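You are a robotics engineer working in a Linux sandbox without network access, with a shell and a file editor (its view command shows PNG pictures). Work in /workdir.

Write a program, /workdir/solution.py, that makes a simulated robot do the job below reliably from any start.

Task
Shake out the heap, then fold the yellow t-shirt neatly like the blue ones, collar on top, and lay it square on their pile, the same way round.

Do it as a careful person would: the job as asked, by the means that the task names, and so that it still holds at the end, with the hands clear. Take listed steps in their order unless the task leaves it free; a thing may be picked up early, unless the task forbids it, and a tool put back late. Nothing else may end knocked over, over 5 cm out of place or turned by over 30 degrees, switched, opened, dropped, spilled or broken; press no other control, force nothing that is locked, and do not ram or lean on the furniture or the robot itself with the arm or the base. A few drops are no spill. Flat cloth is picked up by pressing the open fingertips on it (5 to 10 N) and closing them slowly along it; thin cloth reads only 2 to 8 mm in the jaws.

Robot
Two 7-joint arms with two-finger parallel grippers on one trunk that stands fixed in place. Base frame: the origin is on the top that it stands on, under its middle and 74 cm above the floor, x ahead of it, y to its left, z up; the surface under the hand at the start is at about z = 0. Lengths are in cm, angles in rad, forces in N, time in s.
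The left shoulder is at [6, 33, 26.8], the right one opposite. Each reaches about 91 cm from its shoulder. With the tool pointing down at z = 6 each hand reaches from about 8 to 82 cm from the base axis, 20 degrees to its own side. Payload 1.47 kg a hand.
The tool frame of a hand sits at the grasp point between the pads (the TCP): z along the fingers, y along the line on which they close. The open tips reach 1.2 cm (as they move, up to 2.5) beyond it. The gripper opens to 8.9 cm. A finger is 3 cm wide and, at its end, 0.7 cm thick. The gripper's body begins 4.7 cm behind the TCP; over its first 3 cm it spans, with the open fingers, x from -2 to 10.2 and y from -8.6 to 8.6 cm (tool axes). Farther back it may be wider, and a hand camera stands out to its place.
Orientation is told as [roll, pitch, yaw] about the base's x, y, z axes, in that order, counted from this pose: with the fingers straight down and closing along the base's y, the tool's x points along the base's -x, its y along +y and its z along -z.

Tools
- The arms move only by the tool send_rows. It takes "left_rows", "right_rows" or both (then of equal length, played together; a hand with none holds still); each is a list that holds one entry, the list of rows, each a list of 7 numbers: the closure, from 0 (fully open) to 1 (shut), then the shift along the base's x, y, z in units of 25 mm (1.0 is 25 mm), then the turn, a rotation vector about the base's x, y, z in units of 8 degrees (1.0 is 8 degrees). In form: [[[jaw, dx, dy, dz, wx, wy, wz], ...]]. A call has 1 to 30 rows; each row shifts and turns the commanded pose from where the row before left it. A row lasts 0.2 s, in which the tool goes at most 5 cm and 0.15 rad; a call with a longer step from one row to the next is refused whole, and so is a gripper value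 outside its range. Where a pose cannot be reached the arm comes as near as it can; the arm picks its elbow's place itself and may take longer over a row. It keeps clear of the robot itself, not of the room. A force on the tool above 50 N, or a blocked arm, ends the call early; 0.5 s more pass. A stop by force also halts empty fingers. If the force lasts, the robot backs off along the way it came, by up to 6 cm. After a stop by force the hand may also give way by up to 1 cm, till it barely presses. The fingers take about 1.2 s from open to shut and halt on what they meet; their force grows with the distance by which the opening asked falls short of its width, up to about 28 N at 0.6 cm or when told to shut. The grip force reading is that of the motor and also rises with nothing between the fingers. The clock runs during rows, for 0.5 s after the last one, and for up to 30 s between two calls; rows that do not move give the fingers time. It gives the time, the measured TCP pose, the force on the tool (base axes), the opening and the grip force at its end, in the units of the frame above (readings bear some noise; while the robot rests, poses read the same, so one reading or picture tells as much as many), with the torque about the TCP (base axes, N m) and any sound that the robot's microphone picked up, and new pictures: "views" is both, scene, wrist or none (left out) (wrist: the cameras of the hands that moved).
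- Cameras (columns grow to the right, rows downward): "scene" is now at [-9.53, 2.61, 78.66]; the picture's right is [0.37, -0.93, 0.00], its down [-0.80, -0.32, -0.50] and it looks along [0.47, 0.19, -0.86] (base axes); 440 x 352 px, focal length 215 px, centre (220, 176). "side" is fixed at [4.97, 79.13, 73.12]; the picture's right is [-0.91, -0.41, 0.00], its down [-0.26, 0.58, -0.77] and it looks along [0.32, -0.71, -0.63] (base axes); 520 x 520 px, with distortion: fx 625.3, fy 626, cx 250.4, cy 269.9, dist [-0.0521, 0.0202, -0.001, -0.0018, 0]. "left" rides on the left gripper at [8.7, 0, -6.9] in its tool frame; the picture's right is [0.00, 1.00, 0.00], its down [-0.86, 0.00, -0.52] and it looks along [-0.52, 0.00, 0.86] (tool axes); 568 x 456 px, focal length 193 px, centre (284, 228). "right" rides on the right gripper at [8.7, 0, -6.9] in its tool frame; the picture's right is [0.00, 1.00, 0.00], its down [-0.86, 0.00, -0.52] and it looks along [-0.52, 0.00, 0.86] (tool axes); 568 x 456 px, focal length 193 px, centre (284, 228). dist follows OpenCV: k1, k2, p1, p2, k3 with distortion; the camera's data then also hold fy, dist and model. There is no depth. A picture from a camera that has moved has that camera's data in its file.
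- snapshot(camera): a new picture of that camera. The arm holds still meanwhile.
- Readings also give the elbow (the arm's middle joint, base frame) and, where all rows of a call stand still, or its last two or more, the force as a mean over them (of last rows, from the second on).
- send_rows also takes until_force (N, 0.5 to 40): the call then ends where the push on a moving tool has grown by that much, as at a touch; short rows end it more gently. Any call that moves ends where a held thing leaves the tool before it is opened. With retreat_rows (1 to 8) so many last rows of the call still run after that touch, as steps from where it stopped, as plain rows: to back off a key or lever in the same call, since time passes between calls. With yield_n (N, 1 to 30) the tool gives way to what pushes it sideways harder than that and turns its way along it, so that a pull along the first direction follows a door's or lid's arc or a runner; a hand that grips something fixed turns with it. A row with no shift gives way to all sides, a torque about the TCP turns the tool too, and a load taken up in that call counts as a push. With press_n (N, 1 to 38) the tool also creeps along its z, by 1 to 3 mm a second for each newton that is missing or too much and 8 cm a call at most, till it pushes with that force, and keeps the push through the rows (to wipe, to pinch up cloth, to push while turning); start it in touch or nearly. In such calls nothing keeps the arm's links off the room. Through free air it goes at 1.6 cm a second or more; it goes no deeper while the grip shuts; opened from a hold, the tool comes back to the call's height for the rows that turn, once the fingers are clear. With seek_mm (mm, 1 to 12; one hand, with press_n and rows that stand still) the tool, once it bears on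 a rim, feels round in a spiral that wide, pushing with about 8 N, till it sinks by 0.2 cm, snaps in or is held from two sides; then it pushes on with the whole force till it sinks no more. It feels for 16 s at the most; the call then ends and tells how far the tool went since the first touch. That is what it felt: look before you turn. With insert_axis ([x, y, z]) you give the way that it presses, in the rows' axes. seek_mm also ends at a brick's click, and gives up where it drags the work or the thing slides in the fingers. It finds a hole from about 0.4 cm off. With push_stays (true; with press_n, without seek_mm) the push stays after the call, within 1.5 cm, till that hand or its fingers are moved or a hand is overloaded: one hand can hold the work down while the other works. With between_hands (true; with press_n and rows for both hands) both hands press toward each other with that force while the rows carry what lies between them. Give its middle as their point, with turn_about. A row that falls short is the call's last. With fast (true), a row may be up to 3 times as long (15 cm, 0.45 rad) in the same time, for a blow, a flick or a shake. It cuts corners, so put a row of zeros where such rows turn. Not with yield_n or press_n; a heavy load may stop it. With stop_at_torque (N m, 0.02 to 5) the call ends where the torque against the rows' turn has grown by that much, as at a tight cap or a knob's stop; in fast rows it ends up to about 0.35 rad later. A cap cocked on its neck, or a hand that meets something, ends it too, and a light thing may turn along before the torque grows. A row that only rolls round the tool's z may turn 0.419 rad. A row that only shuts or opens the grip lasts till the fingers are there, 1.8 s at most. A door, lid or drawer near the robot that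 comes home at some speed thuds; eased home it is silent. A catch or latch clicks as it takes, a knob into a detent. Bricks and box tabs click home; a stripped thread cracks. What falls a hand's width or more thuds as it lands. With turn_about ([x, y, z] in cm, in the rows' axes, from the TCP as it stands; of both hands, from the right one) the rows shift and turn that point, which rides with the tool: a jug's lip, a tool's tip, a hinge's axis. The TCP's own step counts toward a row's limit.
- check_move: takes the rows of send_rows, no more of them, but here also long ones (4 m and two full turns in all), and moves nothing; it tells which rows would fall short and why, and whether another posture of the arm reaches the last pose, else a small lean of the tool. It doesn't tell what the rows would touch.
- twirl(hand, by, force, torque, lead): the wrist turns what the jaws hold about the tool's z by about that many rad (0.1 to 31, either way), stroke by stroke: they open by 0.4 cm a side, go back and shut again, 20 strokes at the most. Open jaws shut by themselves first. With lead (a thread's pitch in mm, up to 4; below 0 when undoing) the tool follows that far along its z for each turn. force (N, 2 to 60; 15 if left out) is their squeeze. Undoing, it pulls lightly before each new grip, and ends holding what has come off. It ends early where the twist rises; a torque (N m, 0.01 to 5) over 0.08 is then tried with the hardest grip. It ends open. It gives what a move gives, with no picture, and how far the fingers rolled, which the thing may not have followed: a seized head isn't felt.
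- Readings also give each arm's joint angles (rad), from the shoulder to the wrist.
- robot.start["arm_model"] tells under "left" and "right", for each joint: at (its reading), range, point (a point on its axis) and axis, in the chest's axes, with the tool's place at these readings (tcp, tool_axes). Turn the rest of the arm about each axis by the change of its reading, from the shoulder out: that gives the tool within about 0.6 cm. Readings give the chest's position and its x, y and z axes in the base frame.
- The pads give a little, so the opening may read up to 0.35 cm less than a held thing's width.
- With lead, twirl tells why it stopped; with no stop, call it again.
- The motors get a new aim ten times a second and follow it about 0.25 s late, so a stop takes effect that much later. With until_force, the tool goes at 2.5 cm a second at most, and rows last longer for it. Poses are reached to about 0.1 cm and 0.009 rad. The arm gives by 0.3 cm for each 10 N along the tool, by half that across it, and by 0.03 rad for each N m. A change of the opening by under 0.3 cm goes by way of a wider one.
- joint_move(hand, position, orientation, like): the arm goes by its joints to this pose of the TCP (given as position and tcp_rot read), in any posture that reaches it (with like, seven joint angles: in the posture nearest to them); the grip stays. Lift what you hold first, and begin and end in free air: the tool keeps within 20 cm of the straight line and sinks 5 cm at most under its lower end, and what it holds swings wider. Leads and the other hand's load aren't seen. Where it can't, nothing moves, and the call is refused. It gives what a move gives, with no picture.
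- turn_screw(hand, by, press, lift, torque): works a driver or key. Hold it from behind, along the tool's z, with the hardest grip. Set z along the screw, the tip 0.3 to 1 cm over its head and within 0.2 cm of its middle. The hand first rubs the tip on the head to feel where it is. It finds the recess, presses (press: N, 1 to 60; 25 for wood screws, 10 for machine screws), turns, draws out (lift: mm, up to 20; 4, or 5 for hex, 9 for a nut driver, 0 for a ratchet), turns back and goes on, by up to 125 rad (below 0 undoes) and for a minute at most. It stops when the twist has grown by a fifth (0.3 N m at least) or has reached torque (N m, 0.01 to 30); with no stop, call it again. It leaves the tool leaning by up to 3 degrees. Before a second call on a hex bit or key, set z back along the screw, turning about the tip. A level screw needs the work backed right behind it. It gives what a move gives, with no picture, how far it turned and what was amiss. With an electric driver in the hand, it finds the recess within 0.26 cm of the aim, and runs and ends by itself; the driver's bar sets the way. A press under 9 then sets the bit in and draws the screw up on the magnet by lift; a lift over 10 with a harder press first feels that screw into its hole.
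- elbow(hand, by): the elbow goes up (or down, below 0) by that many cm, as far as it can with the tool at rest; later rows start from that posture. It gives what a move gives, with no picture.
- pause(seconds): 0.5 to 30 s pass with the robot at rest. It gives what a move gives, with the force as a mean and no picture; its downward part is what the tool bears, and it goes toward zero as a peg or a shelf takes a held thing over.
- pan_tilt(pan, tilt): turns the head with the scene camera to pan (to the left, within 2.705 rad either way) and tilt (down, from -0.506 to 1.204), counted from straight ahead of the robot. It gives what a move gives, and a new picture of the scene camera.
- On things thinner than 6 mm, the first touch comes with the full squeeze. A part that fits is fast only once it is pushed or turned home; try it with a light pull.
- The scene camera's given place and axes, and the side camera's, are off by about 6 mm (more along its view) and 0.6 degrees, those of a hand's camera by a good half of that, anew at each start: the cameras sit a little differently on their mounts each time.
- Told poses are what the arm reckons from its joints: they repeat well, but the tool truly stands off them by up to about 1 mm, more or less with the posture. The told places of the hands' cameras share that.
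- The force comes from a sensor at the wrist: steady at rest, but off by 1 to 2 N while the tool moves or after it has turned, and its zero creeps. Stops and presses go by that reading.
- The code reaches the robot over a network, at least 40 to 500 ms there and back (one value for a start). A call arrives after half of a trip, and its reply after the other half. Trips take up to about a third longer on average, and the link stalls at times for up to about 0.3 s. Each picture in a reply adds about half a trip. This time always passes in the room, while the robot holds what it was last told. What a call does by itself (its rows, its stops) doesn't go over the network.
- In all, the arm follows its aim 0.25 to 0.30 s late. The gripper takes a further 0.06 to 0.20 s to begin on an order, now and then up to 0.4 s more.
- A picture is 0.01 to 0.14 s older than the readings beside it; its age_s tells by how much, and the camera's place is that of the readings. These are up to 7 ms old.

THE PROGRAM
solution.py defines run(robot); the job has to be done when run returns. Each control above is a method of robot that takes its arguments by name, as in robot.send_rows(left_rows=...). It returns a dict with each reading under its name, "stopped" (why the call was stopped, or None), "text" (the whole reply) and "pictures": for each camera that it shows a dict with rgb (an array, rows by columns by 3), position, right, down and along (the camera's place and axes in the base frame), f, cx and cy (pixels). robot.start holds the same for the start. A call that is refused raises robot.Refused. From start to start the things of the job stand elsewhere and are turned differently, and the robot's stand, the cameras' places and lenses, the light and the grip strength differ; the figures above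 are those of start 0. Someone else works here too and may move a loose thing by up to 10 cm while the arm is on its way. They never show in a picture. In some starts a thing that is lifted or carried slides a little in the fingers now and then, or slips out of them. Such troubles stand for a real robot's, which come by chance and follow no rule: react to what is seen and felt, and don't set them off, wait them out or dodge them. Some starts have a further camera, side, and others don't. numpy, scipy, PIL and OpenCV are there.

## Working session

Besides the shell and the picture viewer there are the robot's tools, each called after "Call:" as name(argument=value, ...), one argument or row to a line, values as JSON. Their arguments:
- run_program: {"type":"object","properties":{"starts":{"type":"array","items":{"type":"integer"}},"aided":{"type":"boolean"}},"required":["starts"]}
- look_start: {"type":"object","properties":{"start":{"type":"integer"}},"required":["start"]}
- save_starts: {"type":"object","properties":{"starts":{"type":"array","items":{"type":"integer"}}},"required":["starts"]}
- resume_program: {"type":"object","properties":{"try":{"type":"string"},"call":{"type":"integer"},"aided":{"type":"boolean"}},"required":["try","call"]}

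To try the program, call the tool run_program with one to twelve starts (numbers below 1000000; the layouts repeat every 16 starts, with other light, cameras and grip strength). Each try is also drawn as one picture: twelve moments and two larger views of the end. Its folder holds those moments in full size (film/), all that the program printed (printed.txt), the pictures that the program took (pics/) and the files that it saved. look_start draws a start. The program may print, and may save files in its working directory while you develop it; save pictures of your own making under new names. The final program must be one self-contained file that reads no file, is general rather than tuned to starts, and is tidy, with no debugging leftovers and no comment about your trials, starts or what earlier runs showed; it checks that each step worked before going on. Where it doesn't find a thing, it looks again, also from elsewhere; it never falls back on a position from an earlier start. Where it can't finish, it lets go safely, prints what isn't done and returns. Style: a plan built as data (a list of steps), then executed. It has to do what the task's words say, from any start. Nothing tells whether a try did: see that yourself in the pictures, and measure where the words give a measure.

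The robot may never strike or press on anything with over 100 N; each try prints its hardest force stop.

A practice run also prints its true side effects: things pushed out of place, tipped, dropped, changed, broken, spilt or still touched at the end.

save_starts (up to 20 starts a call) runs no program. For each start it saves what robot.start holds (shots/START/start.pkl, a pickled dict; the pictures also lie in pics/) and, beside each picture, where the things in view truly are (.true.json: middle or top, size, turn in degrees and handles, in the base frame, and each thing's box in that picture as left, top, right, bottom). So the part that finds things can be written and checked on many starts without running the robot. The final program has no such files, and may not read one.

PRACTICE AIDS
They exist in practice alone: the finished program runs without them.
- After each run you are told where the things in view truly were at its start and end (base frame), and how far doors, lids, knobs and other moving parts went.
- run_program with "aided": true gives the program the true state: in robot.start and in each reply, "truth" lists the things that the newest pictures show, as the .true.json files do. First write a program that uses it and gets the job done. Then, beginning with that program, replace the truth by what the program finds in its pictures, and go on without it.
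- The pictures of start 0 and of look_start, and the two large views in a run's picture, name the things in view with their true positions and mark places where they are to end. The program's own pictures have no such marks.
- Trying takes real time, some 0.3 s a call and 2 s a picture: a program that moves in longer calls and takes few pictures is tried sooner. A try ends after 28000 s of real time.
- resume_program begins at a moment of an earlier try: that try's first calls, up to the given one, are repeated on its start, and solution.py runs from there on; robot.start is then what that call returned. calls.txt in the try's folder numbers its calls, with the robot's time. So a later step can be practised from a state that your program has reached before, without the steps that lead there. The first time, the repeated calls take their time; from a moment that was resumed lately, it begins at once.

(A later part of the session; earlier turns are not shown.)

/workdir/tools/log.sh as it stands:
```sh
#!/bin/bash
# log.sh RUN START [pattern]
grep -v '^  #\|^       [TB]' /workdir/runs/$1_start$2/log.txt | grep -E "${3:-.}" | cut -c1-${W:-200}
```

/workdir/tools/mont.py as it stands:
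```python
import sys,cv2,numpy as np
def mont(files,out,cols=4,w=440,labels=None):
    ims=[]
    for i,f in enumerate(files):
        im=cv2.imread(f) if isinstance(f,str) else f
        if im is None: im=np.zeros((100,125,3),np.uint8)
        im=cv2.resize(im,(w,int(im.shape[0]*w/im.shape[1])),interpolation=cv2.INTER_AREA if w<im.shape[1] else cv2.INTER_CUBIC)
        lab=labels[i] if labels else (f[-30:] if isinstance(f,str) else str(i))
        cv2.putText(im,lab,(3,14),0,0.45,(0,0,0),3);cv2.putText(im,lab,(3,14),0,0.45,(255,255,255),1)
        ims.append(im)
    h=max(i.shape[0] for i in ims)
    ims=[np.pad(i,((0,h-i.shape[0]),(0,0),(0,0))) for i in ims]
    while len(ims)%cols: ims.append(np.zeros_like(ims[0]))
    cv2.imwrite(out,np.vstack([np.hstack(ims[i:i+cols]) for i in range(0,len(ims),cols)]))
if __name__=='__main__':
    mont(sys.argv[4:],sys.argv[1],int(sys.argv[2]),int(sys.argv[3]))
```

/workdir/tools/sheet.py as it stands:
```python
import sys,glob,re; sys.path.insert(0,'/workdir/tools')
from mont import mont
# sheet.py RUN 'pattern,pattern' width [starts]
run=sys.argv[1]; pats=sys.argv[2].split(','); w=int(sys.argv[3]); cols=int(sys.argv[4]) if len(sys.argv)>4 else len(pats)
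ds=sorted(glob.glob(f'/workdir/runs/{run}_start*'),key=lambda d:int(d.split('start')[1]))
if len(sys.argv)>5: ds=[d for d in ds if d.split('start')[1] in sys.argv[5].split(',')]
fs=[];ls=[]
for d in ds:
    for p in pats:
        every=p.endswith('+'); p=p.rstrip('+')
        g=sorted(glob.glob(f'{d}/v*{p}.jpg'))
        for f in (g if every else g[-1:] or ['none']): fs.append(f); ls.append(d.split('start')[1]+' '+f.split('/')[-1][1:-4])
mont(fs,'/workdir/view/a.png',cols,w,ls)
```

View /workdir/view/a.png

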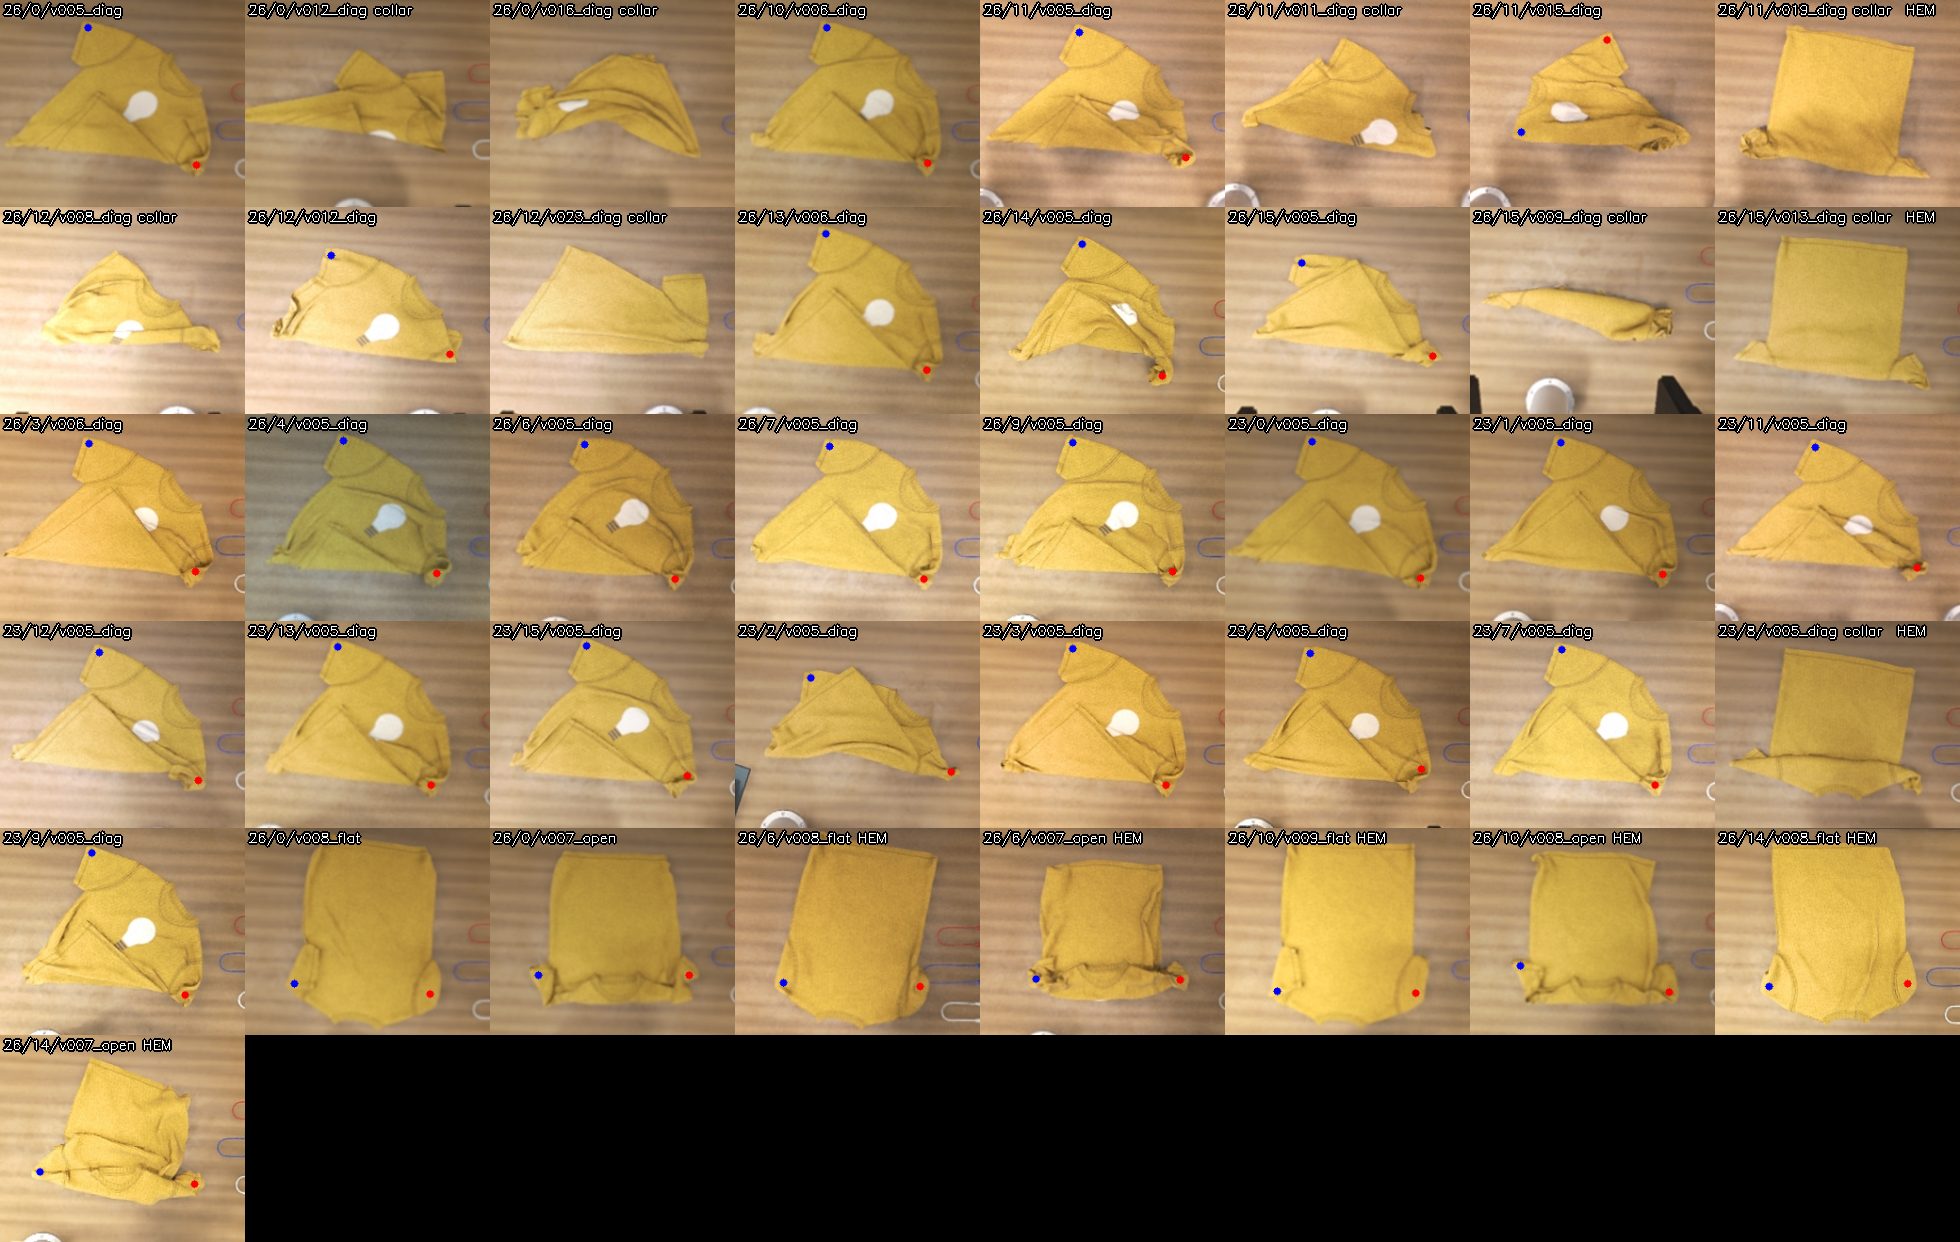

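```bash
cd /workdir && ls -la solution.py view/a.png && ls runs | tail -3
```

```text
-rw-r--r-- 1 agent agent   82586 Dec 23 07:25 solution.py
-rw-r--r-- 1 agent agent 2513771 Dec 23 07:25 view/a.png
026_start6
026_start7
026_start9
```

Call:
run_program(
  starts=[0,1,2,5,6,7,8,9,10,11,14,15],
  aided=true,
)

```text
start 0: the program ran to its end; ended at 318 s after 136 calls; force stops 0; side effects: none; picture: runs/027_start0/film.png
truly, at the start (base frame, cm): yellow t-shirt middle [29.7, 24.7, 3.5], its own corners (two of the hem, then the upper outer ends) [[28.8, 29.5, 0.1], [30.7, 24.5, 0.1], [22.9, 15.1, 0.1], [25.2, 23.3, 0.1]], the middle of its top edge [26.5, 22.5, 5.8], 16% lying open; blue link lead middle [34.8, 0.0, 0.2]; red link lead middle [44.8, -2.0, 0.3]; blue barrel plug middle [37.0, -9.3, 0.6], turned 180.0 degrees; red barrel plug middle [42.6, -9.3, 0.6], turned -3.0 degrees; blue barrel plug middle [32.6, -9.3, 0.6], turned 0.0 degrees; red barrel plug middle [47.0, -9.3, 0.6], turned -176.0 degrees; white link lead middle [24.8, -2.5, 0.3]; white barrel plug middle [27.0, -9.3, 0.6], turned -175.0 degrees; white barrel plug middle [22.6, -9.3, 0.6], turned -4.0 degrees
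truly, at the end (base frame, cm): yellow t-shirt middle [13.0, 93.4, 6.3], its own corners (two of the hem, then the upper outer ends) [[23.5, 99.0, 6.2], [24.6, 92.9, 6.1], [15.2, 86.1, 6.2], [9.3, 101.0, 5.9]], the middle of its top edge [24.3, 96.0, 6.3], 28% lying open; blue barrel plug middle [32.6, -9.3, 0.6], turned 0.0 degrees; white barrel plug middle [27.0, -9.3, 0.6], turned -175.0 degrees; blue barrel plug middle [37.0, -9.3, 0.6], turned 180.0 degrees; white barrel plug middle [22.6, -9.3, 0.6], turned -4.0 degrees; red barrel plug middle [42.6, -9.3, 0.6], turned -3.0 degrees; folded blue t-shirt middle [13.8, 93.2, 4.0], turned -77.0 degrees; red barrel plug middle [47.0, -9.3, 0.6], turned -176.0 degrees; white link lead middle [24.8, -2.5, 0.3]; blue link lead middle [34.8, 0.0, 0.2]

start 1: the program ran to its end; ended at 777 s after 332 calls; force stops 0; side effects: wt tee is still touched; picture: runs/027_start1/film.png
truly, at the start (base frame, cm): yellow t-shirt middle [31.2, 6.6, 3.5], its own corners (two of the hem, then the upper outer ends) [[28.0, 10.3, 0.1], [32.1, 6.9, 0.1], [29.9, -5.0, 0.1], [27.9, 3.2, 0.1]], the middle of its top edge [29.5, 3.2, 5.8], 16% lying open; red link lead middle [39.8, -22.0, 0.3]; red barrel plug middle [42.0, -29.3, 0.6], turned -176.0 degrees; blue link lead middle [29.8, -20.0, 0.2]; red barrel plug middle [37.6, -29.3, 0.6], turned -3.0 degrees; blue barrel plug middle [32.0, -29.3, 0.6], turned 180.0 degrees; blue barrel plug middle [27.6, -29.3, 0.6], turned 0.0 degrees; white link lead middle [19.8, -22.5, 0.3]; white barrel plug middle [22.0, -29.3, 0.6], turned -175.0 degrees; white barrel plug middle [17.6, -29.3, 0.6], turned -4.0 degrees
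truly, at the end (base frame, cm): yellow t-shirt middle [42.7, 20.7, 5.3], its own corners (two of the hem, then the upper outer ends) [[29.7, 18.3, 0.2], [45.5, 23.0, 0.1], [57.4, 29.6, 24.5], [28.2, 8.1, 0.4]], the middle of its top edge [49.4, 21.6, 1.1], 25% lying open; blue link lead middle [29.8, -20.0, 0.2]; red link lead middle [39.8, -22.0, 0.3]; white link lead middle [19.8, -22.5, 0.3]; blue barrel plug middle [32.0, -29.3, 0.6], turned 180.0 degrees; blue barrel plug middle [27.6, -29.3, 0.6], turned 0.0 degrees; red barrel plug middle [37.6, -29.3, 0.6], turned -3.0 degrees; white barrel plug middle [22.0, -29.3, 0.6], turned -175.0 degrees; red barrel plug middle [42.0, -29.3, 0.6], turned -176.0 degrees; white barrel plug middle [17.6, -29.3, 0.6], turned -4.0 degrees
lay it flat by the hem: the shirt lies with its front up
see that it lies flat: the shirt lies with its front up
see that it is folded neatly: the folded shirt is creased
take its lowest corner: the lowest corner cannot be taken
take its lowest corner: the lowest corner cannot be taken
lay it out by the sleeves: the collar does not lie free

start 2: the program ran to its end; ended at 830 s after 356 calls; force stops 0; side effects: wt tee is still touched; picture: runs/027_start2/film.png
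truly, at the start (base frame, cm): yellow t-shirt middle [29.2, -0.6, 3.5], its own corners (two of the hem, then the upper outer ends) [[25.1, 2.1, 0.1], [30.0, 0.0, 0.1], [31.3, -12.1, 0.1], [27.1, -4.8, 0.1]], the middle of its top edge [28.5, -4.4, 5.8], 16% lying open; red link lead middle [39.8, -27.0, 0.3]; blue link lead middle [29.8, -25.0, 0.2]; red barrel plug middle [42.0, -34.3, 0.6], turned -176.0 degrees; red barrel plug middle [37.6, -34.3, 0.6], turned -3.0 degrees; blue barrel plug middle [32.0, -34.3, 0.6], turned 180.0 degrees; blue barrel plug middle [27.6, -34.3, 0.6], turned 0.0 degrees; white link lead middle [19.8, -27.5, 0.3]; white barrel plug middle [22.0, -34.3, 0.6], turned -175.0 degrees; white barrel plug middle [17.6, -34.3, 0.6], turned -4.0 degrees
truly, at the end (base frame, cm): yellow t-shirt middle [46.6, -3.5, 7.4], its own corners (two of the hem, then the upper outer ends) [[25.4, 2.8, 1.5], [40.3, 6.4, 0.2], [58.8, -4.2, 11.2], [44.7, 2.8, 1.7]], the middle of its top edge [56.9, -2.4, 18.6], 21% lying open; blue link lead middle [29.8, -25.0, 0.2]; white link lead middle [19.8, -27.5, 0.3]; red link lead middle [39.8, -27.0, 0.3]; blue barrel plug middle [27.6, -34.3, 0.6], turned 0.0 degrees; blue barrel plug middle [32.0, -34.3, 0.6], turned 180.0 degrees; white barrel plug middle [22.0, -34.3, 0.6], turned -175.0 degrees; white barrel plug middle [17.6, -34.3, 0.6], turned -4.0 degrees; red barrel plug middle [37.6, -34.3, 0.6], turned -3.0 degrees; red barrel plug middle [42.0, -34.3, 0.6], turned -176.0 degrees
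lay it flat by the hem: the shirt lies with its front up
see that it lies flat: the shirt lies with its front up
fold in the left side: the side is folded in too far
lay it flat by the hem: the hem does not lie open
lay it flat by the hem: the hem does not lie open
lay it flat by the hem: the hem does not lie open
lay it flat by the hem: the hem does not lie open
lay it flat by the hem: the hem does not lie open
lay it flat by the hem: the hem does not lie open
lay it out by the sleeves: the shirt will not lie open

start 5: the program ran to its end; ended at 841 s after 325 calls; force stops 0; side effects: wt tee is still touched; picture: runs/027_start5/film.png
truly, at the start (base frame, cm): yellow t-shirt middle [30.1, 0.9, 3.5], its own corners (two of the hem, then the upper outer ends) [[27.7, 5.1, 0.1], [31.1, 1.0, 0.1], [26.6, -10.3, 0.1], [26.3, -1.9, 0.1]], the middle of its top edge [27.8, -2.2, 5.8], 16% lying open; red link lead middle [39.8, -27.0, 0.3]; blue link lead middle [29.8, -25.0, 0.2]; red barrel plug middle [42.0, -34.3, 0.6], turned -176.0 degrees; red barrel plug middle [37.6, -34.3, 0.6], turned -3.0 degrees; blue barrel plug middle [32.0, -34.3, 0.6], turned 180.0 degrees; blue barrel plug middle [27.6, -34.3, 0.6], turned 0.0 degrees; white link lead middle [19.8, -27.5, 0.3]; white barrel plug middle [22.0, -34.3, 0.6], turned -175.0 degrees
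truly, at the end (base frame, cm): yellow t-shirt middle [32.7, 9.0, 39.9], its own corners (two of the hem, then the upper outer ends) [[36.0, 6.7, 57.5], [37.8, 6.6, 28.2], [37.9, 10.8, 42.4], [29.8, 1.9, 21.4]], the middle of its top edge [36.0, 4.8, 47.7], 9% lying open
lay it flat by the hem: the shirt lies with its front up
see that it lies flat: the shirt lies with its front up
see that it lies flat: a corner of the hem is turned in
fold in the left side: the side is folded in too far
lay it out by the sleeves: the collar does not lie free
lay it out by the sleeves: the collar does not lie free
take its lowest corner: the left arm fell short

start 6: the program ran to its end; ended at 825 s after 349 calls; force stops 0; side effects: wt tee is still touched; picture: runs/027_start6/film.png
truly, at the start (base frame, cm): yellow t-shirt middle [30.6, 9.0, 3.5], its own corners (two of the hem, then the upper outer ends) [[27.8, 12.9, 0.1], [31.6, 9.2, 0.1], [28.4, -2.5, 0.1], [27.2, 5.8, 0.1]], the middle of its top edge [28.7, 5.7, 5.8], 16% lying open; red link lead middle [39.8, -17.0, 0.3]; red barrel plug middle [42.0, -24.3, 0.6], turned -176.0 degrees; red barrel plug middle [37.6, -24.3, 0.6], turned -3.0 degrees; blue link lead middle [29.8, -15.0, 0.2]; blue barrel plug middle [32.0, -24.3, 0.6], turned 180.0 degrees; blue barrel plug middle [27.6, -24.3, 0.6], turned 0.0 degrees; white link lead middle [19.8, -17.5, 0.3]; white barrel plug middle [22.0, -24.3, 0.6], turned -175.0 degrees
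truly, at the end (base frame, cm): yellow t-shirt middle [39.0, 7.1, 0.8], its own corners (two of the hem, then the upper outer ends) [[65.2, 9.3, 0.5], [63.0, 1.2, 1.3], [27.9, 3.0, 2.1], [28.4, 13.3, 2.4]], the middle of its top edge [17.5, 10.3, 0.2], 50% lying open; blue link lead middle [30.4, -15.0, 0.2]; white link lead middle [19.8, -17.5, 0.3]; red link lead middle [39.8, -17.0, 0.3]; blue barrel plug middle [27.7, -24.3, 0.6], turned 170.0 degrees; blue barrel plug middle [32.0, -24.3, 0.6], turned -2.0 degrees; white barrel plug middle [22.0, -24.3, 0.6], turned -175.0 degrees; red barrel plug middle [37.6, -24.3, 0.6], turned -3.0 degrees; white barrel plug middle [17.6, -24.3, 0.6], turned -4.0 degrees; red barrel plug middle [42.0, -24.3, 0.6], turned -176.0 degrees
fold in the left side: the side is folded in too far
lay it flat by the hem: the shirt lies with its front up
lay it out by the sleeves: the collar does not lie free
see that it lies flat: the shirt lies with its front up
see that it lies flat: the shirt is creased

start 7: the program ran to its end; ended at 812 s after 334 calls; force stops 0; side effects: wt tee is still touched; picture: runs/027_start7/film.png
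truly, at the start (base frame, cm): yellow t-shirt middle [28.0, -2.5, 3.5], its own corners (two of the hem, then the upper outer ends) [[25.2, 1.4, 0.1], [29.0, -2.3, 0.1], [25.9, -14.0, 0.1], [24.6, -5.7, 0.1]], the middle of its top edge [26.1, -5.8, 5.8], 16% lying open; blue link lead middle [34.8, -30.0, 0.2]; red link lead middle [44.8, -32.0, 0.3]; blue barrel plug middle [37.0, -39.3, 0.6], turned 180.0 degrees; red barrel plug middle [42.6, -39.3, 0.6], turned -3.0 degrees; blue barrel plug middle [32.6, -39.3, 0.6], turned 0.0 degrees; white link lead middle [24.8, -32.5, 0.3]; red barrel plug middle [47.0, -39.3, 0.6], turned -176.0 degrees; white barrel plug middle [27.0, -39.3, 0.6], turned -175.0 degrees; white barrel plug middle [22.6, -39.3, 0.6], turned -4.0 degrees
truly, at the end (base frame, cm): yellow t-shirt middle [41.4, 5.7, 0.6], its own corners (two of the hem, then the upper outer ends) [[68.6, 16.0, 0.1], [65.5, -2.7, 1.9], [26.3, 5.0, 1.8], [31.3, 21.0, 0.1]], the middle of its top edge [19.5, 5.3, 0.2], 72% lying open; folded blue t-shirt middle [11.9, 62.9, 4.0], turned -70.0 degrees
see that it lies flat: a corner of the hem is turned in
fold in the left side: the side is folded in too far
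lay it flat by the hem: the shirt lies with its front up
lay it out by the sleeves: the collar does not lie free
see that it lies flat: the shirt lies with its front up

start 8: the program ran to its end; ended at 3437 s after 1238 calls; force stops 0; side effects: wt board was pushed out of place; picture: runs/027_start8/film.png
truly, at the start (base frame, cm): yellow t-shirt middle [25.2, 34.9, 3.5], its own corners (two of the hem, then the upper outer ends) [[23.3, 39.4, 0.1], [26.2, 35.0, 0.1], [20.7, 24.1, 0.1], [21.1, 32.5, 0.1]], the middle of its top edge [22.6, 32.1, 5.8], 16% lying open; red barrel plug middle [47.0, 0.7, 0.6], turned -176.0 degrees; red barrel plug middle [42.6, 0.7, 0.6], turned -3.0 degrees; red link lead middle [44.8, 8.0, 0.3]; blue barrel plug middle [37.0, 0.7, 0.6], turned 180.0 degrees; blue barrel plug middle [32.6, 0.7, 0.6], turned 0.0 degrees; blue link lead middle [34.8, 10.0, 0.2]; white barrel plug middle [27.0, 0.7, 0.6], turned -176.0 degrees; white link lead middle [24.8, 7.5, 0.3]; white barrel plug middle [22.6, 0.7, 0.6], turned -4.0 degrees; wiring chart middle [61.2, -30.0, 13.3], turned -90.0 degrees
truly, at the end (base frame, cm): yellow t-shirt middle [60.1, 29.3, 1.3], its own corners (two of the hem, then the upper outer ends) [[70.8, 30.6, 1.5], [70.4, 26.0, 0.9], [56.4, 19.6, 0.7], [59.7, 35.3, 0.9]], the middle of its top edge [71.7, 28.1, 1.0], 27% lying open; pile board middle [41.0, 86.0, 0.5], turned -114.0 degrees; folded blue t-shirt middle [40.0, 81.4, 4.0], turned -114.0 degrees; folded blue t-shirt middle [40.6, 82.1, 1.9], turned -115.0 degrees; blue barrel plug middle [32.6, 0.7, 0.6], turned 0.0 degrees; white barrel plug middle [27.0, 0.7, 0.6], turned -176.0 degrees; blue barrel plug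 middle [37.0, 0.7, 0.6], turned 180.0 degrees; wiring chart middle [61.2, -30.0, 13.3], turned -90.0 degrees; white barrel plug middle [22.6, 0.7, 0.6], turned -4.0 degrees
bring the pile up to it: the pile could not be pushed into place
bring the pile up to it: the pile could not be pushed into place
bring the pile up to it: the pile could not be pushed into place
bring the pile up to it: the pile could not be pushed into place
bring the pile up to it: the pile could not be pushed into place
bring the pile up to it: the pile could not be pushed into place
bring the pile up to it: the pile could not be pushed into place
bring the pile up to it: the pile could not be pushed into place
bring the pile up to it: the pile could not be pushed into place
bring the pile up to it: the pile could not be pushed into place
bring the pile up to it: the pile could not be pushed into place
bring the pile up to it: the pile could not be pushed into place
bring the pile up to it: the pile could not be pushed into place
bring the pile up to it: the pile could not be pushed into place
bring the pile up to it: the pile could not be pushed into place
bring the pile up to it: the pile could not be pushed into place
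bring the pile up to it: the pile could not be pushed into place
bring the pile up to it: the pile could not be pushed into place
bring the pile up to it: the pile could not be pushed into place
bring the pile up to it: the pile could not be pushed into place
bring the pile up to it: the pile could not be pushed into place
bring the pile up to it: the pile could not be pushed into place
bring the pile up to it: the pile could not be pushed into place

start 9: the program ran to its end; ended at 700 s after 273 calls; force stops 0; side effects: none; picture: runs/027_start9/film.png
truly, at the start (base frame, cm): yellow t-shirt middle [25.0, 8.4, 3.5], its own corners (two of the hem, then the upper outer ends) [[21.8, 12.0, 0.1], [26.0, 8.7, 0.1], [24.0, -3.3, 0.1], [21.9, 4.8, 0.1]], the middle of its top edge [23.4, 4.9, 5.8], 16% lying open; red link lead middle [39.8, -22.0, 0.3]; blue link lead middle [29.8, -20.0, 0.2]; red barrel plug middle [37.6, -29.3, 0.6], turned -3.0 degrees; red barrel plug middle [42.0, -29.3, 0.6], turned -176.0 degrees; blue barrel plug middle [32.0, -29.3, 0.6], turned 180.0 degrees; blue barrel plug middle [27.6, -29.3, 0.6], turned 0.0 degrees; white link lead middle [19.8, -22.5, 0.3]; white barrel plug middle [22.0, -29.3, 0.6], turned -176.0 degrees; white barrel plug middle [17.6, -29.3, 0.6], turned -4.0 degrees
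truly, at the end (base frame, cm): yellow t-shirt middle [10.8, 73.7, 6.3], its own corners (two of the hem, then the upper outer ends) [[22.4, 72.7, 6.0], [20.3, 67.6, 6.0], [10.5, 67.4, 6.0], [9.7, 79.7, 5.9]], the middle of its top edge [22.3, 70.2, 5.7], 27% lying open; blue link lead middle [29.8, -20.0, 0.2]; red link lead middle [39.8, -22.0, 0.3]; blue barrel plug middle [32.0, -29.3, 0.6], turned 180.0 degrees; blue barrel plug middle [27.6, -29.3, 0.6], turned 0.0 degrees; red barrel plug middle [37.6, -29.3, 0.6], turned -3.0 degrees; folded blue t-shirt middle [10.6, 74.0, 4.0], turned -108.0 degrees; white link lead middle [19.8, -22.5, 0.3]; white barrel plug middle [22.0, -29.3, 0.6], turned -176.0 degrees; red barrel plug middle [42.0, -29.3, 0.6], turned -176.0 degrees; white barrel plug middle [17.6, -29.3, 0.6], turned -4.0 degrees; folded blue t-shirt middle [12.0, 73.9, 1.9], turned -110.0 degrees
lay it flat by the hem: the shirt lies with its front up
see that it lies flat: the shirt lies with its front up

start 10: the program ran to its end; ended at 412 s after 173 calls; force stops 0; side effects: none; picture: runs/027_start10/film.png
truly, at the start (base frame, cm): yellow t-shirt middle [35.4, 1.3, 3.5], its own corners (two of the hem, then the upper outer ends) [[33.3, 5.7, 0.1], [36.5, 1.4, 0.1], [31.4, -9.7, 0.1], [31.5, -1.3, 0.1]], the middle of its top edge [33.0, -1.6, 5.8], 17% lying open; red link lead middle [44.8, -27.0, 0.3]; blue link lead middle [34.8, -25.0, 0.2]; red barrel plug middle [42.6, -34.3, 0.6], turned -3.0 degrees; red barrel plug middle [47.0, -34.3, 0.6], turned -176.0 degrees; blue barrel plug middle [37.0, -34.3, 0.6], turned 180.0 degrees; blue barrel plug middle [32.6, -34.3, 0.6], turned 0.0 degrees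; white link lead middle [24.8, -27.5, 0.3]; white barrel plug middle [27.0, -34.3, 0.6], turned -175.0 degrees; white barrel plug middle [22.6, -34.3, 0.6], turned -4.0 degrees
truly, at the end (base frame, cm): yellow t-shirt middle [14.1, 66.9, 6.3], its own corners (two of the hem, then the upper outer ends) [[24.8, 64.4, 6.2], [22.7, 58.5, 5.9], [2.1, 61.2, 6.2], [16.8, 73.2, 5.9]], the middle of its top edge [25.3, 60.8, 5.8], 27% lying open; blue link lead middle [34.8, -25.0, 0.2]; white link lead middle [24.8, -27.5, 0.3]; folded blue t-shirt middle [14.5, 64.5, 4.0], turned -115.0 degrees; red link lead middle [44.8, -27.0, 0.3]; blue barrel plug middle [32.6, -34.3, 0.6], turned 0.0 degrees; blue barrel plug middle [37.0, -34.3, 0.6], turned 180.0 degrees; white barrel plug middle [27.0, -34.3, 0.6], turned -175.0 degrees; white barrel plug middle [22.6, -34.3, 0.6], turned -4.0 degrees; red barrel plug middle [42.6, -34.3, 0.6], turned -3.0 degrees; folded blue t-shirt middle [15.6, 64.2, 1.9], turned -117.0 degrees
see that it lies flat: the shirt is creased

start 11: the program ran to its end; ended at 836 s after 364 calls; force stops 2, the hardest at 50 N; side effects: wt tee is still touched; picture: runs/027_start11/film.png
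truly, at the start (base frame, cm): yellow t-shirt middle [31.3, -12.5, 3.5], its own corners (two of the hem, then the upper outer ends) [[27.8, -9.1, 0.1], [32.2, -12.1, 0.1], [31.1, -24.2, 0.1], [28.4, -16.3, 0.1]], the middle of its top edge [29.9, -16.1, 5.8], 16% lying open; red barrel plug middle [37.6, -44.3, 0.6], turned -3.0 degrees; red barrel plug middle [42.0, -44.3, 0.6], turned -176.0 degrees; blue barrel plug middle [32.0, -44.3, 0.6], turned 180.0 degrees; blue barrel plug middle [27.6, -44.3, 0.6], turned 0.0 degrees; red link lead middle [39.8, -37.0, 0.3]; white barrel plug middle [22.0, -44.3, 0.6], turned -176.0 degrees; blue link lead middle [29.8, -35.0, 0.2]; wiring chart middle [56.2, -75.0, 13.3], turned -90.0 degrees; white barrel plug middle [17.6, -44.3, 0.6], turned -4.0 degrees; white link lead middle [19.8, -37.5, 0.3]
truly, at the end (base frame, cm): yellow t-shirt middle [45.7, -4.6, 6.0], its own corners (two of the hem, then the upper outer ends) [[58.0, -14.5, 23.6], [47.0, -2.2, 5.8], [30.0, -2.5, 0.3], [47.4, 5.3, 1.4]], the middle of its top edge [37.8, 3.0, 0.2], 21% lying open; red link lead middle [39.8, -37.0, 0.3]; folded blue t-shirt middle [12.8, 57.7, 4.0], turned -78.0 degrees; blue link lead middle [29.8, -35.0, 0.2]; red barrel plug middle [42.0, -44.3, 0.6], turned -176.0 degrees; folded blue t-shirt middle [13.9, 58.9, 1.9], turned -80.0 degrees; red barrel plug middle [37.6, -44.3, 0.6], turned -3.0 degrees
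lay it out by the sleeves: stopped in row 3 (right hand): the held thing left the tool; the commanded pose is now the measured one
fold in the right side: stopped in row 4 (right hand): the force on the tool passed its limit at 50 N (the readings are from after the stop); the commanded pose is now the measured one
lay it on the pile: stopped in row 3 (right hand): the force on the tool passed its limit at 50 N (the readings are from after the stop); the commanded pose is now the measured one
lay it out by the sleeves: the collar does not lie free
see that it is folded neatly: the folded shirt is creased
take its lowest corner: the lowest corner cannot be taken

start 14: the program ran to its end; ended at 396 s after 165 calls; force stops 0; side effects: none; picture: runs/027_start14/film.png
truly, at the start (base frame, cm): yellow t-shirt middle [32.5, 8.1, 3.5], its own corners (two of the hem, then the upper outer ends) [[31.2, 12.8, 0.1], [33.5, 8.0, 0.1], [26.5, -1.9, 0.1], [28.1, 6.3, 0.1]], the middle of its top edge [29.5, 5.7, 5.8], 16% lying open; blue link lead middle [34.8, -20.0, 0.2]; red link lead middle [44.8, -22.0, 0.3]; white link lead middle [24.8, -22.5, 0.3]; blue barrel plug middle [37.0, -29.3, 0.6], turned 180.0 degrees; red barrel plug middle [42.6, -29.3, 0.6], turned -3.0 degrees; blue barrel plug middle [32.6, -29.3, 0.6], turned 0.0 degrees; red barrel plug middle [47.0, -29.3, 0.6], turned -176.0 degrees; white barrel plug middle [27.0, -29.3, 0.6], turned -175.0 degrees; white barrel plug middle [22.6, -29.3, 0.6], turned -4.0 degrees
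truly, at the end (base frame, cm): yellow t-shirt middle [16.9, 66.4, 6.3], its own corners (two of the hem, then the upper outer ends) [[30.1, 67.7, 6.5], [28.5, 61.9, 6.3], [13.5, 57.8, 6.1], [12.7, 76.1, 6.0]], the middle of its top edge [27.9, 63.9, 6.0], 29% lying open; blue link lead middle [34.8, -20.0, 0.2]; white link lead middle [24.8, -22.5, 0.3]; blue barrel plug middle [32.6, -29.3, 0.6], turned 0.0 degrees; white barrel plug middle [27.0, -29.3, 0.6], turned -175.0 degrees; blue barrel plug middle [37.0, -29.3, 0.6], turned 180.0 degrees; folded blue t-shirt middle [18.1, 66.1, 4.0], turned -100.0 degrees; red link lead middle [44.8, -22.0, 0.3]; white barrel plug middle [22.6, -29.3, 0.6], turned -4.0 degrees; red barrel plug middle [42.6, -29.3, 0.6], turned -3.0 degrees; red barrel plug middle [47.0, -29.3, 0.6], turned -176.0 degrees; folded blue t-shirt middle [19.1, 65.6, 1.9], turned -102.0 degrees
fold in the right side: the left arm fell short

start 15: the program ran to its end; ended at 542 s after 218 calls; force stops 0; side effects: none; picture: runs/027_start15/film.png
truly, at the start (base frame, cm): yellow t-shirt middle [36.7, 14.2, 3.5], its own corners (two of the hem, then the upper outer ends) [[32.9, 17.3, 0.1], [37.6, 14.7, 0.1], [37.6, 2.5, 0.1], [34.2, 10.2, 0.1]], the middle of its top edge [35.6, 10.5, 5.8], 16% lying open; red link lead middle [44.8, -12.0, 0.3]; blue link lead middle [34.8, -10.0, 0.2]; red barrel plug middle [47.0, -19.3, 0.6], turned -176.0 degrees; red barrel plug middle [42.6, -19.3, 0.6], turned -3.0 degrees; blue barrel plug middle [37.0, -19.3, 0.6], turned 180.0 degrees; blue barrel plug middle [32.6, -19.3, 0.6], turned 0.0 degrees; white link lead middle [24.8, -12.5, 0.3]
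truly, at the end (base frame, cm): yellow t-shirt middle [10.8, 77.0, 6.2], its own corners (two of the hem, then the upper outer ends) [[20.5, 75.5, 6.0], [20.2, 72.1, 5.9], [11.2, 72.3, 6.0], [11.2, 82.1, 6.0]], the middle of its top edge [22.1, 74.0, 5.9], 27% lying open; blue barrel plug middle [32.6, -19.3, 0.6], turned 0.0 degrees; white barrel plug middle [27.0, -19.3, 0.6], turned -176.0 degrees; blue barrel plug middle [37.0, -19.3, 0.6], turned 180.0 degrees; white barrel plug middle [22.6, -19.3, 0.6], turned -4.0 degrees; blue link lead middle [34.8, -10.0, 0.2]; white link lead middle [24.8, -12.5, 0.3]; red barrel plug middle [42.6, -19.3, 0.6], turned -3.0 degrees; folded blue t-shirt middle [12.0, 76.9, 4.0], turned -101.0 degrees; red link lead middle [44.8, -12.0, 0.3]; red barrel plug middle [47.0, -19.3, 0.6], turned -176.0 degrees; folded blue t-shirt middle [13.3, 76.4, 1.9], turned -103.0 degrees
see that it lies flat: the shirt is creased
see that it lies flat: the shirt is creased
see that it lies flat: the shirt is creased
```

```bash
cd /workdir; python3 tools/sheet.py 027 'diag+,sleeves+,open+,flat+' 200 10 0,1,2,5,9 2>/dev/null; for s in 0 1 2 5 9; do echo == $s; W=230 tools/log.sh 027 $s 'SETBACK|missed|FAIL|taut|JUDGE flat'; done
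```

```text
== 0
taut 43.4950196951198
taut 32.88234136293723
JUDGE flat 0 {'f the hem is turned in': 0.19, 'a side is drawn in': 0.23, 'a sleeve is turned in': 0.43, 'the shirt lies narrow': -0.24, 'the shirt is creased': 0.0, 'the shirt lies short': -0.22, 'hirt lies out of place': 0.13}
== 1
taut 44.179668353055
taut 48.564692193525815
SETBACK lay it flat by the hem the shirt lies with its front up
taut 50.16546780441885
taut 53.85022960324678
taut 30.4863002425451
SETBACK see that it lies flat the shirt lies with its front up
taut 48.56573720404421
taut 46.49080121088139
taut 32.33828144887019
JUDGE flat 0 {'f the hem is turned in': 0.24, 'a side is drawn in': 0.52, 'a sleeve is turned in': 0.53, 'the shirt lies narrow': 0.35, 'the shirt is creased': 0.53, 'the shirt lies short': -0.19, 'hirt lies out of place': 0.31}
SETBACK see that it is folded neatly the folded shirt is creased
SETBACK take its lowest corner the lowest corner cannot be taken
SETBACK take its lowest corner the lowest corner cannot be taken
taut 51.61944380545044
SETBACK lay it out by the sleeves the collar does not lie free
FAIL TimeoutError('dev limit') ^^^^^^^^^^^^^^^^^^^^^^^^^^^^^^^^^^^^^^^^^^^^^^^^^^^^^^^^^^^^^
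== 2
taut 47.32983868523558
taut 50.38692486793982
SETBACK lay it flat by the hem the shirt lies with its front up
taut 48.52561409333029
taut 47.625249314256
taut 32.89120644505267
SETBACK see that it lies flat the shirt lies with its front up
taut 48.073034948860176
taut 43.24272505862395
taut 31.1055948997986
JUDGE flat 0 {'f the hem is turned in': 0.57, 'a side is drawn in': 0.18, 'a sleeve is turned in': 0.5, 'the shirt lies narrow': 0.23, 'the shirt is creased': 0.57, 'the shirt lies short': -0.07, 'hirt lies out of place': 0.12}
SETBACK fold in the left side the side is folded in too far
taut 48.51895733646108
taut 41.870007502554415
SETBACK lay it flat by the hem the hem does not lie open
taut 43.75281652755274
SETBACK lay it flat by the hem the hem does not lie open
taut 43.88449439311566
SETBACK lay it flat by the hem the hem does not lie open
taut 44.08761945145541
SETBACK lay it flat by the hem the hem does not lie open
taut 44.754908794465315
SETBACK lay it flat by the hem the hem does not lie open
taut 43.9150816044878
SETBACK lay it flat by the hem the hem does not lie open
SETBACK lay it out by the sleeves the shirt will not lie open
FAIL TimeoutError('dev limit') ^^^^^^^^^^^^^
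== 5
taut 41.92100668269703
taut 46.502783563356175
SETBACK lay it flat by the hem the shirt lies with its front up
taut 47.60710870866814
taut 48.22267913855168
taut 30.876672052384606
SETBACK see that it lies flat the shirt lies with its front up
taut 46.99324271645189
taut 43.49949944783065
taut 30.52596549892243
JUDGE flat 0 {'f the hem is turned in': 1.17, 'a side is drawn in': 0.66, 'a sleeve is turned in': 0.88, 'the shirt lies narrow': 0.03, 'the shirt is creased': 0.39, 'the shirt lies short': -0.22, 'hirt lies out of place': 0.27}
SETBACK see that it lies flat a corner of the hem is turned in
taut 39.80510484538909
taut 29.043449336371534
JUDGE flat 1 {'f the hem is turned in': 0.56, 'a side is drawn in': 0.96, 'a sleeve is turned in': 0.72, 'the shirt lies narrow': 0.29, 'the shirt is creased': 1.08, 'the shirt lies short': -0.1, 'hirt lies out of place': 0.22}
SETBACK fold in the left side the side is folded in too far
taut 47.36782770891861
SETBACK lay it out by the sleeves the collar does not lie free
taut 49.797645439678526
SETBACK lay it out by the sleeves the collar does not lie free
SETBACK take its lowest corner the left arm fell short
FAIL TimeoutError('dev limit') 10.0), yaw, 1.0)}])
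== 9
taut 47.97180435742109
taut 48.88130456288605
SETBACK lay it flat by the hem the shirt lies with its front up
taut 48.43478475185349
taut 48.83474674096386
taut 31.86869916703374
SETBACK see that it lies flat the shirt lies with its front up
taut 46.04502328908045
taut 43.78018436363314
taut 31.283546146729577
JUDGE flat 0 {'f the hem is turned in': 0.88, 'a side is drawn in': 0.19, 'a sleeve is turned in': 0.79, 'the shirt lies narrow': -0.06, 'the shirt is creased': 0.07, 'the shirt lies short': -0.21, 'hirt lies out of place': 0.19}
```

View /workdir/view/a.png

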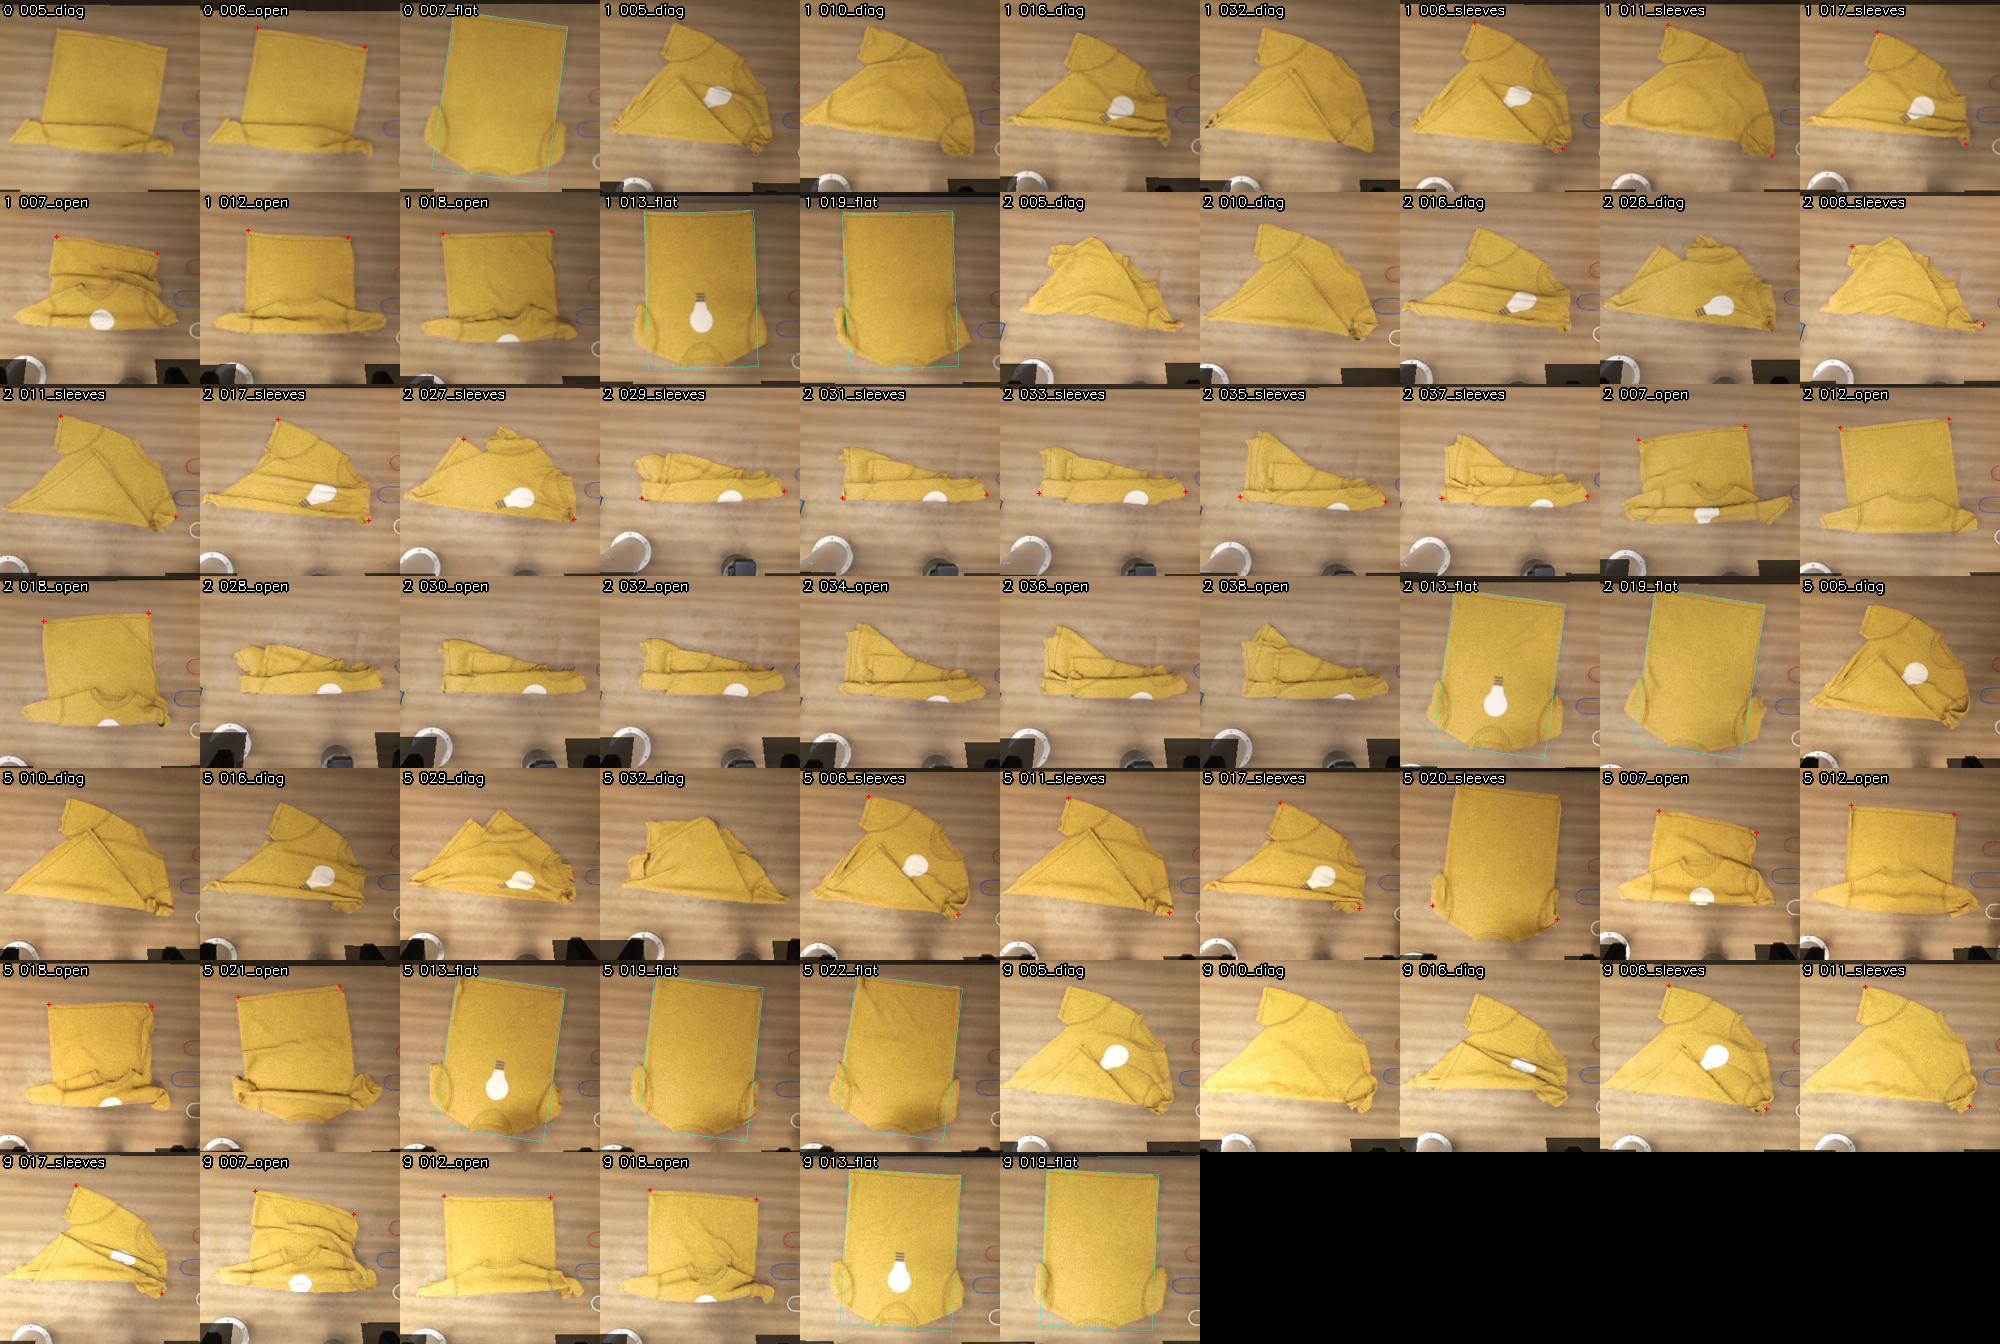

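```bash
cd /workdir && python3 tools/sheet.py 027 'diag+,open+,flat+' 200 10 6,7,8,10,11,14,15 2>/dev/null; for s in 6 7 8 10 11 14 15; do echo == $s; W=230 tools/log.sh 027 $s 'SETBACK|missed|FAIL|taut|JUDGE flat' | uniq | sed "s/'[^']*': //g" | tr '\n' ';' | sed 's/taut \([0-9]*\.[0-9]\)[0-9]*/t\1/g' | cut -c1-900; echo; done
```

```text
== 6
t38.5;t46.9;t30.8;JUDGE flat 0 {0.2, 0.27, 0.72, 0.1, 0.01, -0.18, 0.08};SETBACK fold in the left side the side is folded in too far;t43.4;SETBACK lay it flat by the hem the shirt lies with its front up;t40.4;SETBACK lay it out by the sleeves the collar does not lie free;t51.2;t51.0;t31.4;SETBACK see that it lies flat the shirt lies with its front up;t43.3;t44.5;t29.2;JUDGE flat 0 {1.86, 0.47, 0.94, 0.62, 3.04, 0.39, 1.13};SETBACK see that it lies flat the shirt is creased;t40.8;t31.3;JUDGE flat 1 {0.07, 0.17, 0.37, 0.03, 0.06, -0.12, 0.12};FAIL TimeoutError('dev limit') ep=2.0);

== 7
t41.9;t48.4;t29.4;JUDGE flat 0 {1.54, 0.6, 0.73, 0.24, 1.37, 0.06, 0.12};SETBACK see that it lies flat a corner of the hem is turned in;t42.9;t31.0;JUDGE flat 1 {0.32, 0.87, 0.41, 0.1, 0.11, 0.05, 0.21};SETBACK fold in the left side the side is folded in too far;t41.5;SETBACK lay it flat by the hem the shirt lies with its front up;t49.0;SETBACK lay it out by the sleeves the collar does not lie free;t48.3;missed ['right'];t48.1;t28.4;SETBACK see that it lies flat the shirt lies with its front up;t47.0;t42.1;t30.3;JUDGE flat 0 {0.61, 0.59, 0.39, 0.27, 0.03, -0.03, 0.2};FAIL TimeoutError('dev limit') ^^^^^^^^^^^^^;

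== 8
t44.7;t33.8;JUDGE flat 0 {0.58, 0.27, 0.52, -0.28, 0.24, 0.04, 0.15};missed ['left'];SETBACK bring the pile up to it the pile could not be pushed into place;FAIL TimeoutError('dev limit') ight=15.0);

== 10
t41.3;t50.0;t30.9;JUDGE flat 0 {0.58, 0.63, 0.55, 0.35, 1.33, -0.38, 0.29};SETBACK see that it lies flat the shirt is creased;t30.5;JUDGE flat 1 {0.62, 0.79, 0.56, 0.13, 0.49, -0.36, 0.18};

== 11
t49.3;SETBACK lay it out by the sleeves stopped in row 3 (right hand): the held thing left the tool; the commanded pose is now the measured one;t48.6;t53.0;t31.3;JUDGE flat 0 {0.38, 0.76, 0.43, 0.06, 0.17, -0.03, 0.09};SETBACK fold in the right side stopped in row 4 (right hand): the force on the tool passed its limit at 50 N (the readings are from after the stop); the commanded pose is now the measured one;SETBACK lay it on the pile stopped in row 3 (right hand): the force on the tool passed its limit at 50 N (the readings are from after the stop); the commanded pose is now the measured one;t35.9;SETBACK lay it out by the sleeves the collar does not lie free;t55.6;t52.2;t32.1;JUDGE flat 0 {0.47, 0.23, 0.36, 0.03, 0.73, -0.07, 0.05};SETBACK see that it is folded neatly the folded shirt is creased;SETBACK take its lowest corner the lowest corner cannot be taken;FAIL TimeoutError('dev limi

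== 14
t45.9;t48.0;t30.2;JUDGE flat 0 {0.45, 0.3, 0.22, 0.34, 0.34, -0.17, 0.18};SETBACK fold in the right side the left arm fell short;

== 15
t50.1;t49.4;t32.9;JUDGE flat 0 {0.76, 0.68, 0.32, 0.37, 1.31, 0.05, 0.4};SETBACK see that it lies flat the shirt is creased;t32.5;JUDGE flat 1 {0.88, 0.57, 0.4, 0.24, 1.46, -0.04, 0.21};SETBACK see that it lies flat the shirt is creased;t31.9;JUDGE flat 2 {0.78, 0.5, 0.34, 0.25, 1.55, 0.14, 0.13};SETBACK see that it lies flat the shirt is creased;t31.9;JUDGE flat 3 {0.65, 0.43, 0.31, 0.08, 1.4, 0.15, 0.12};
```

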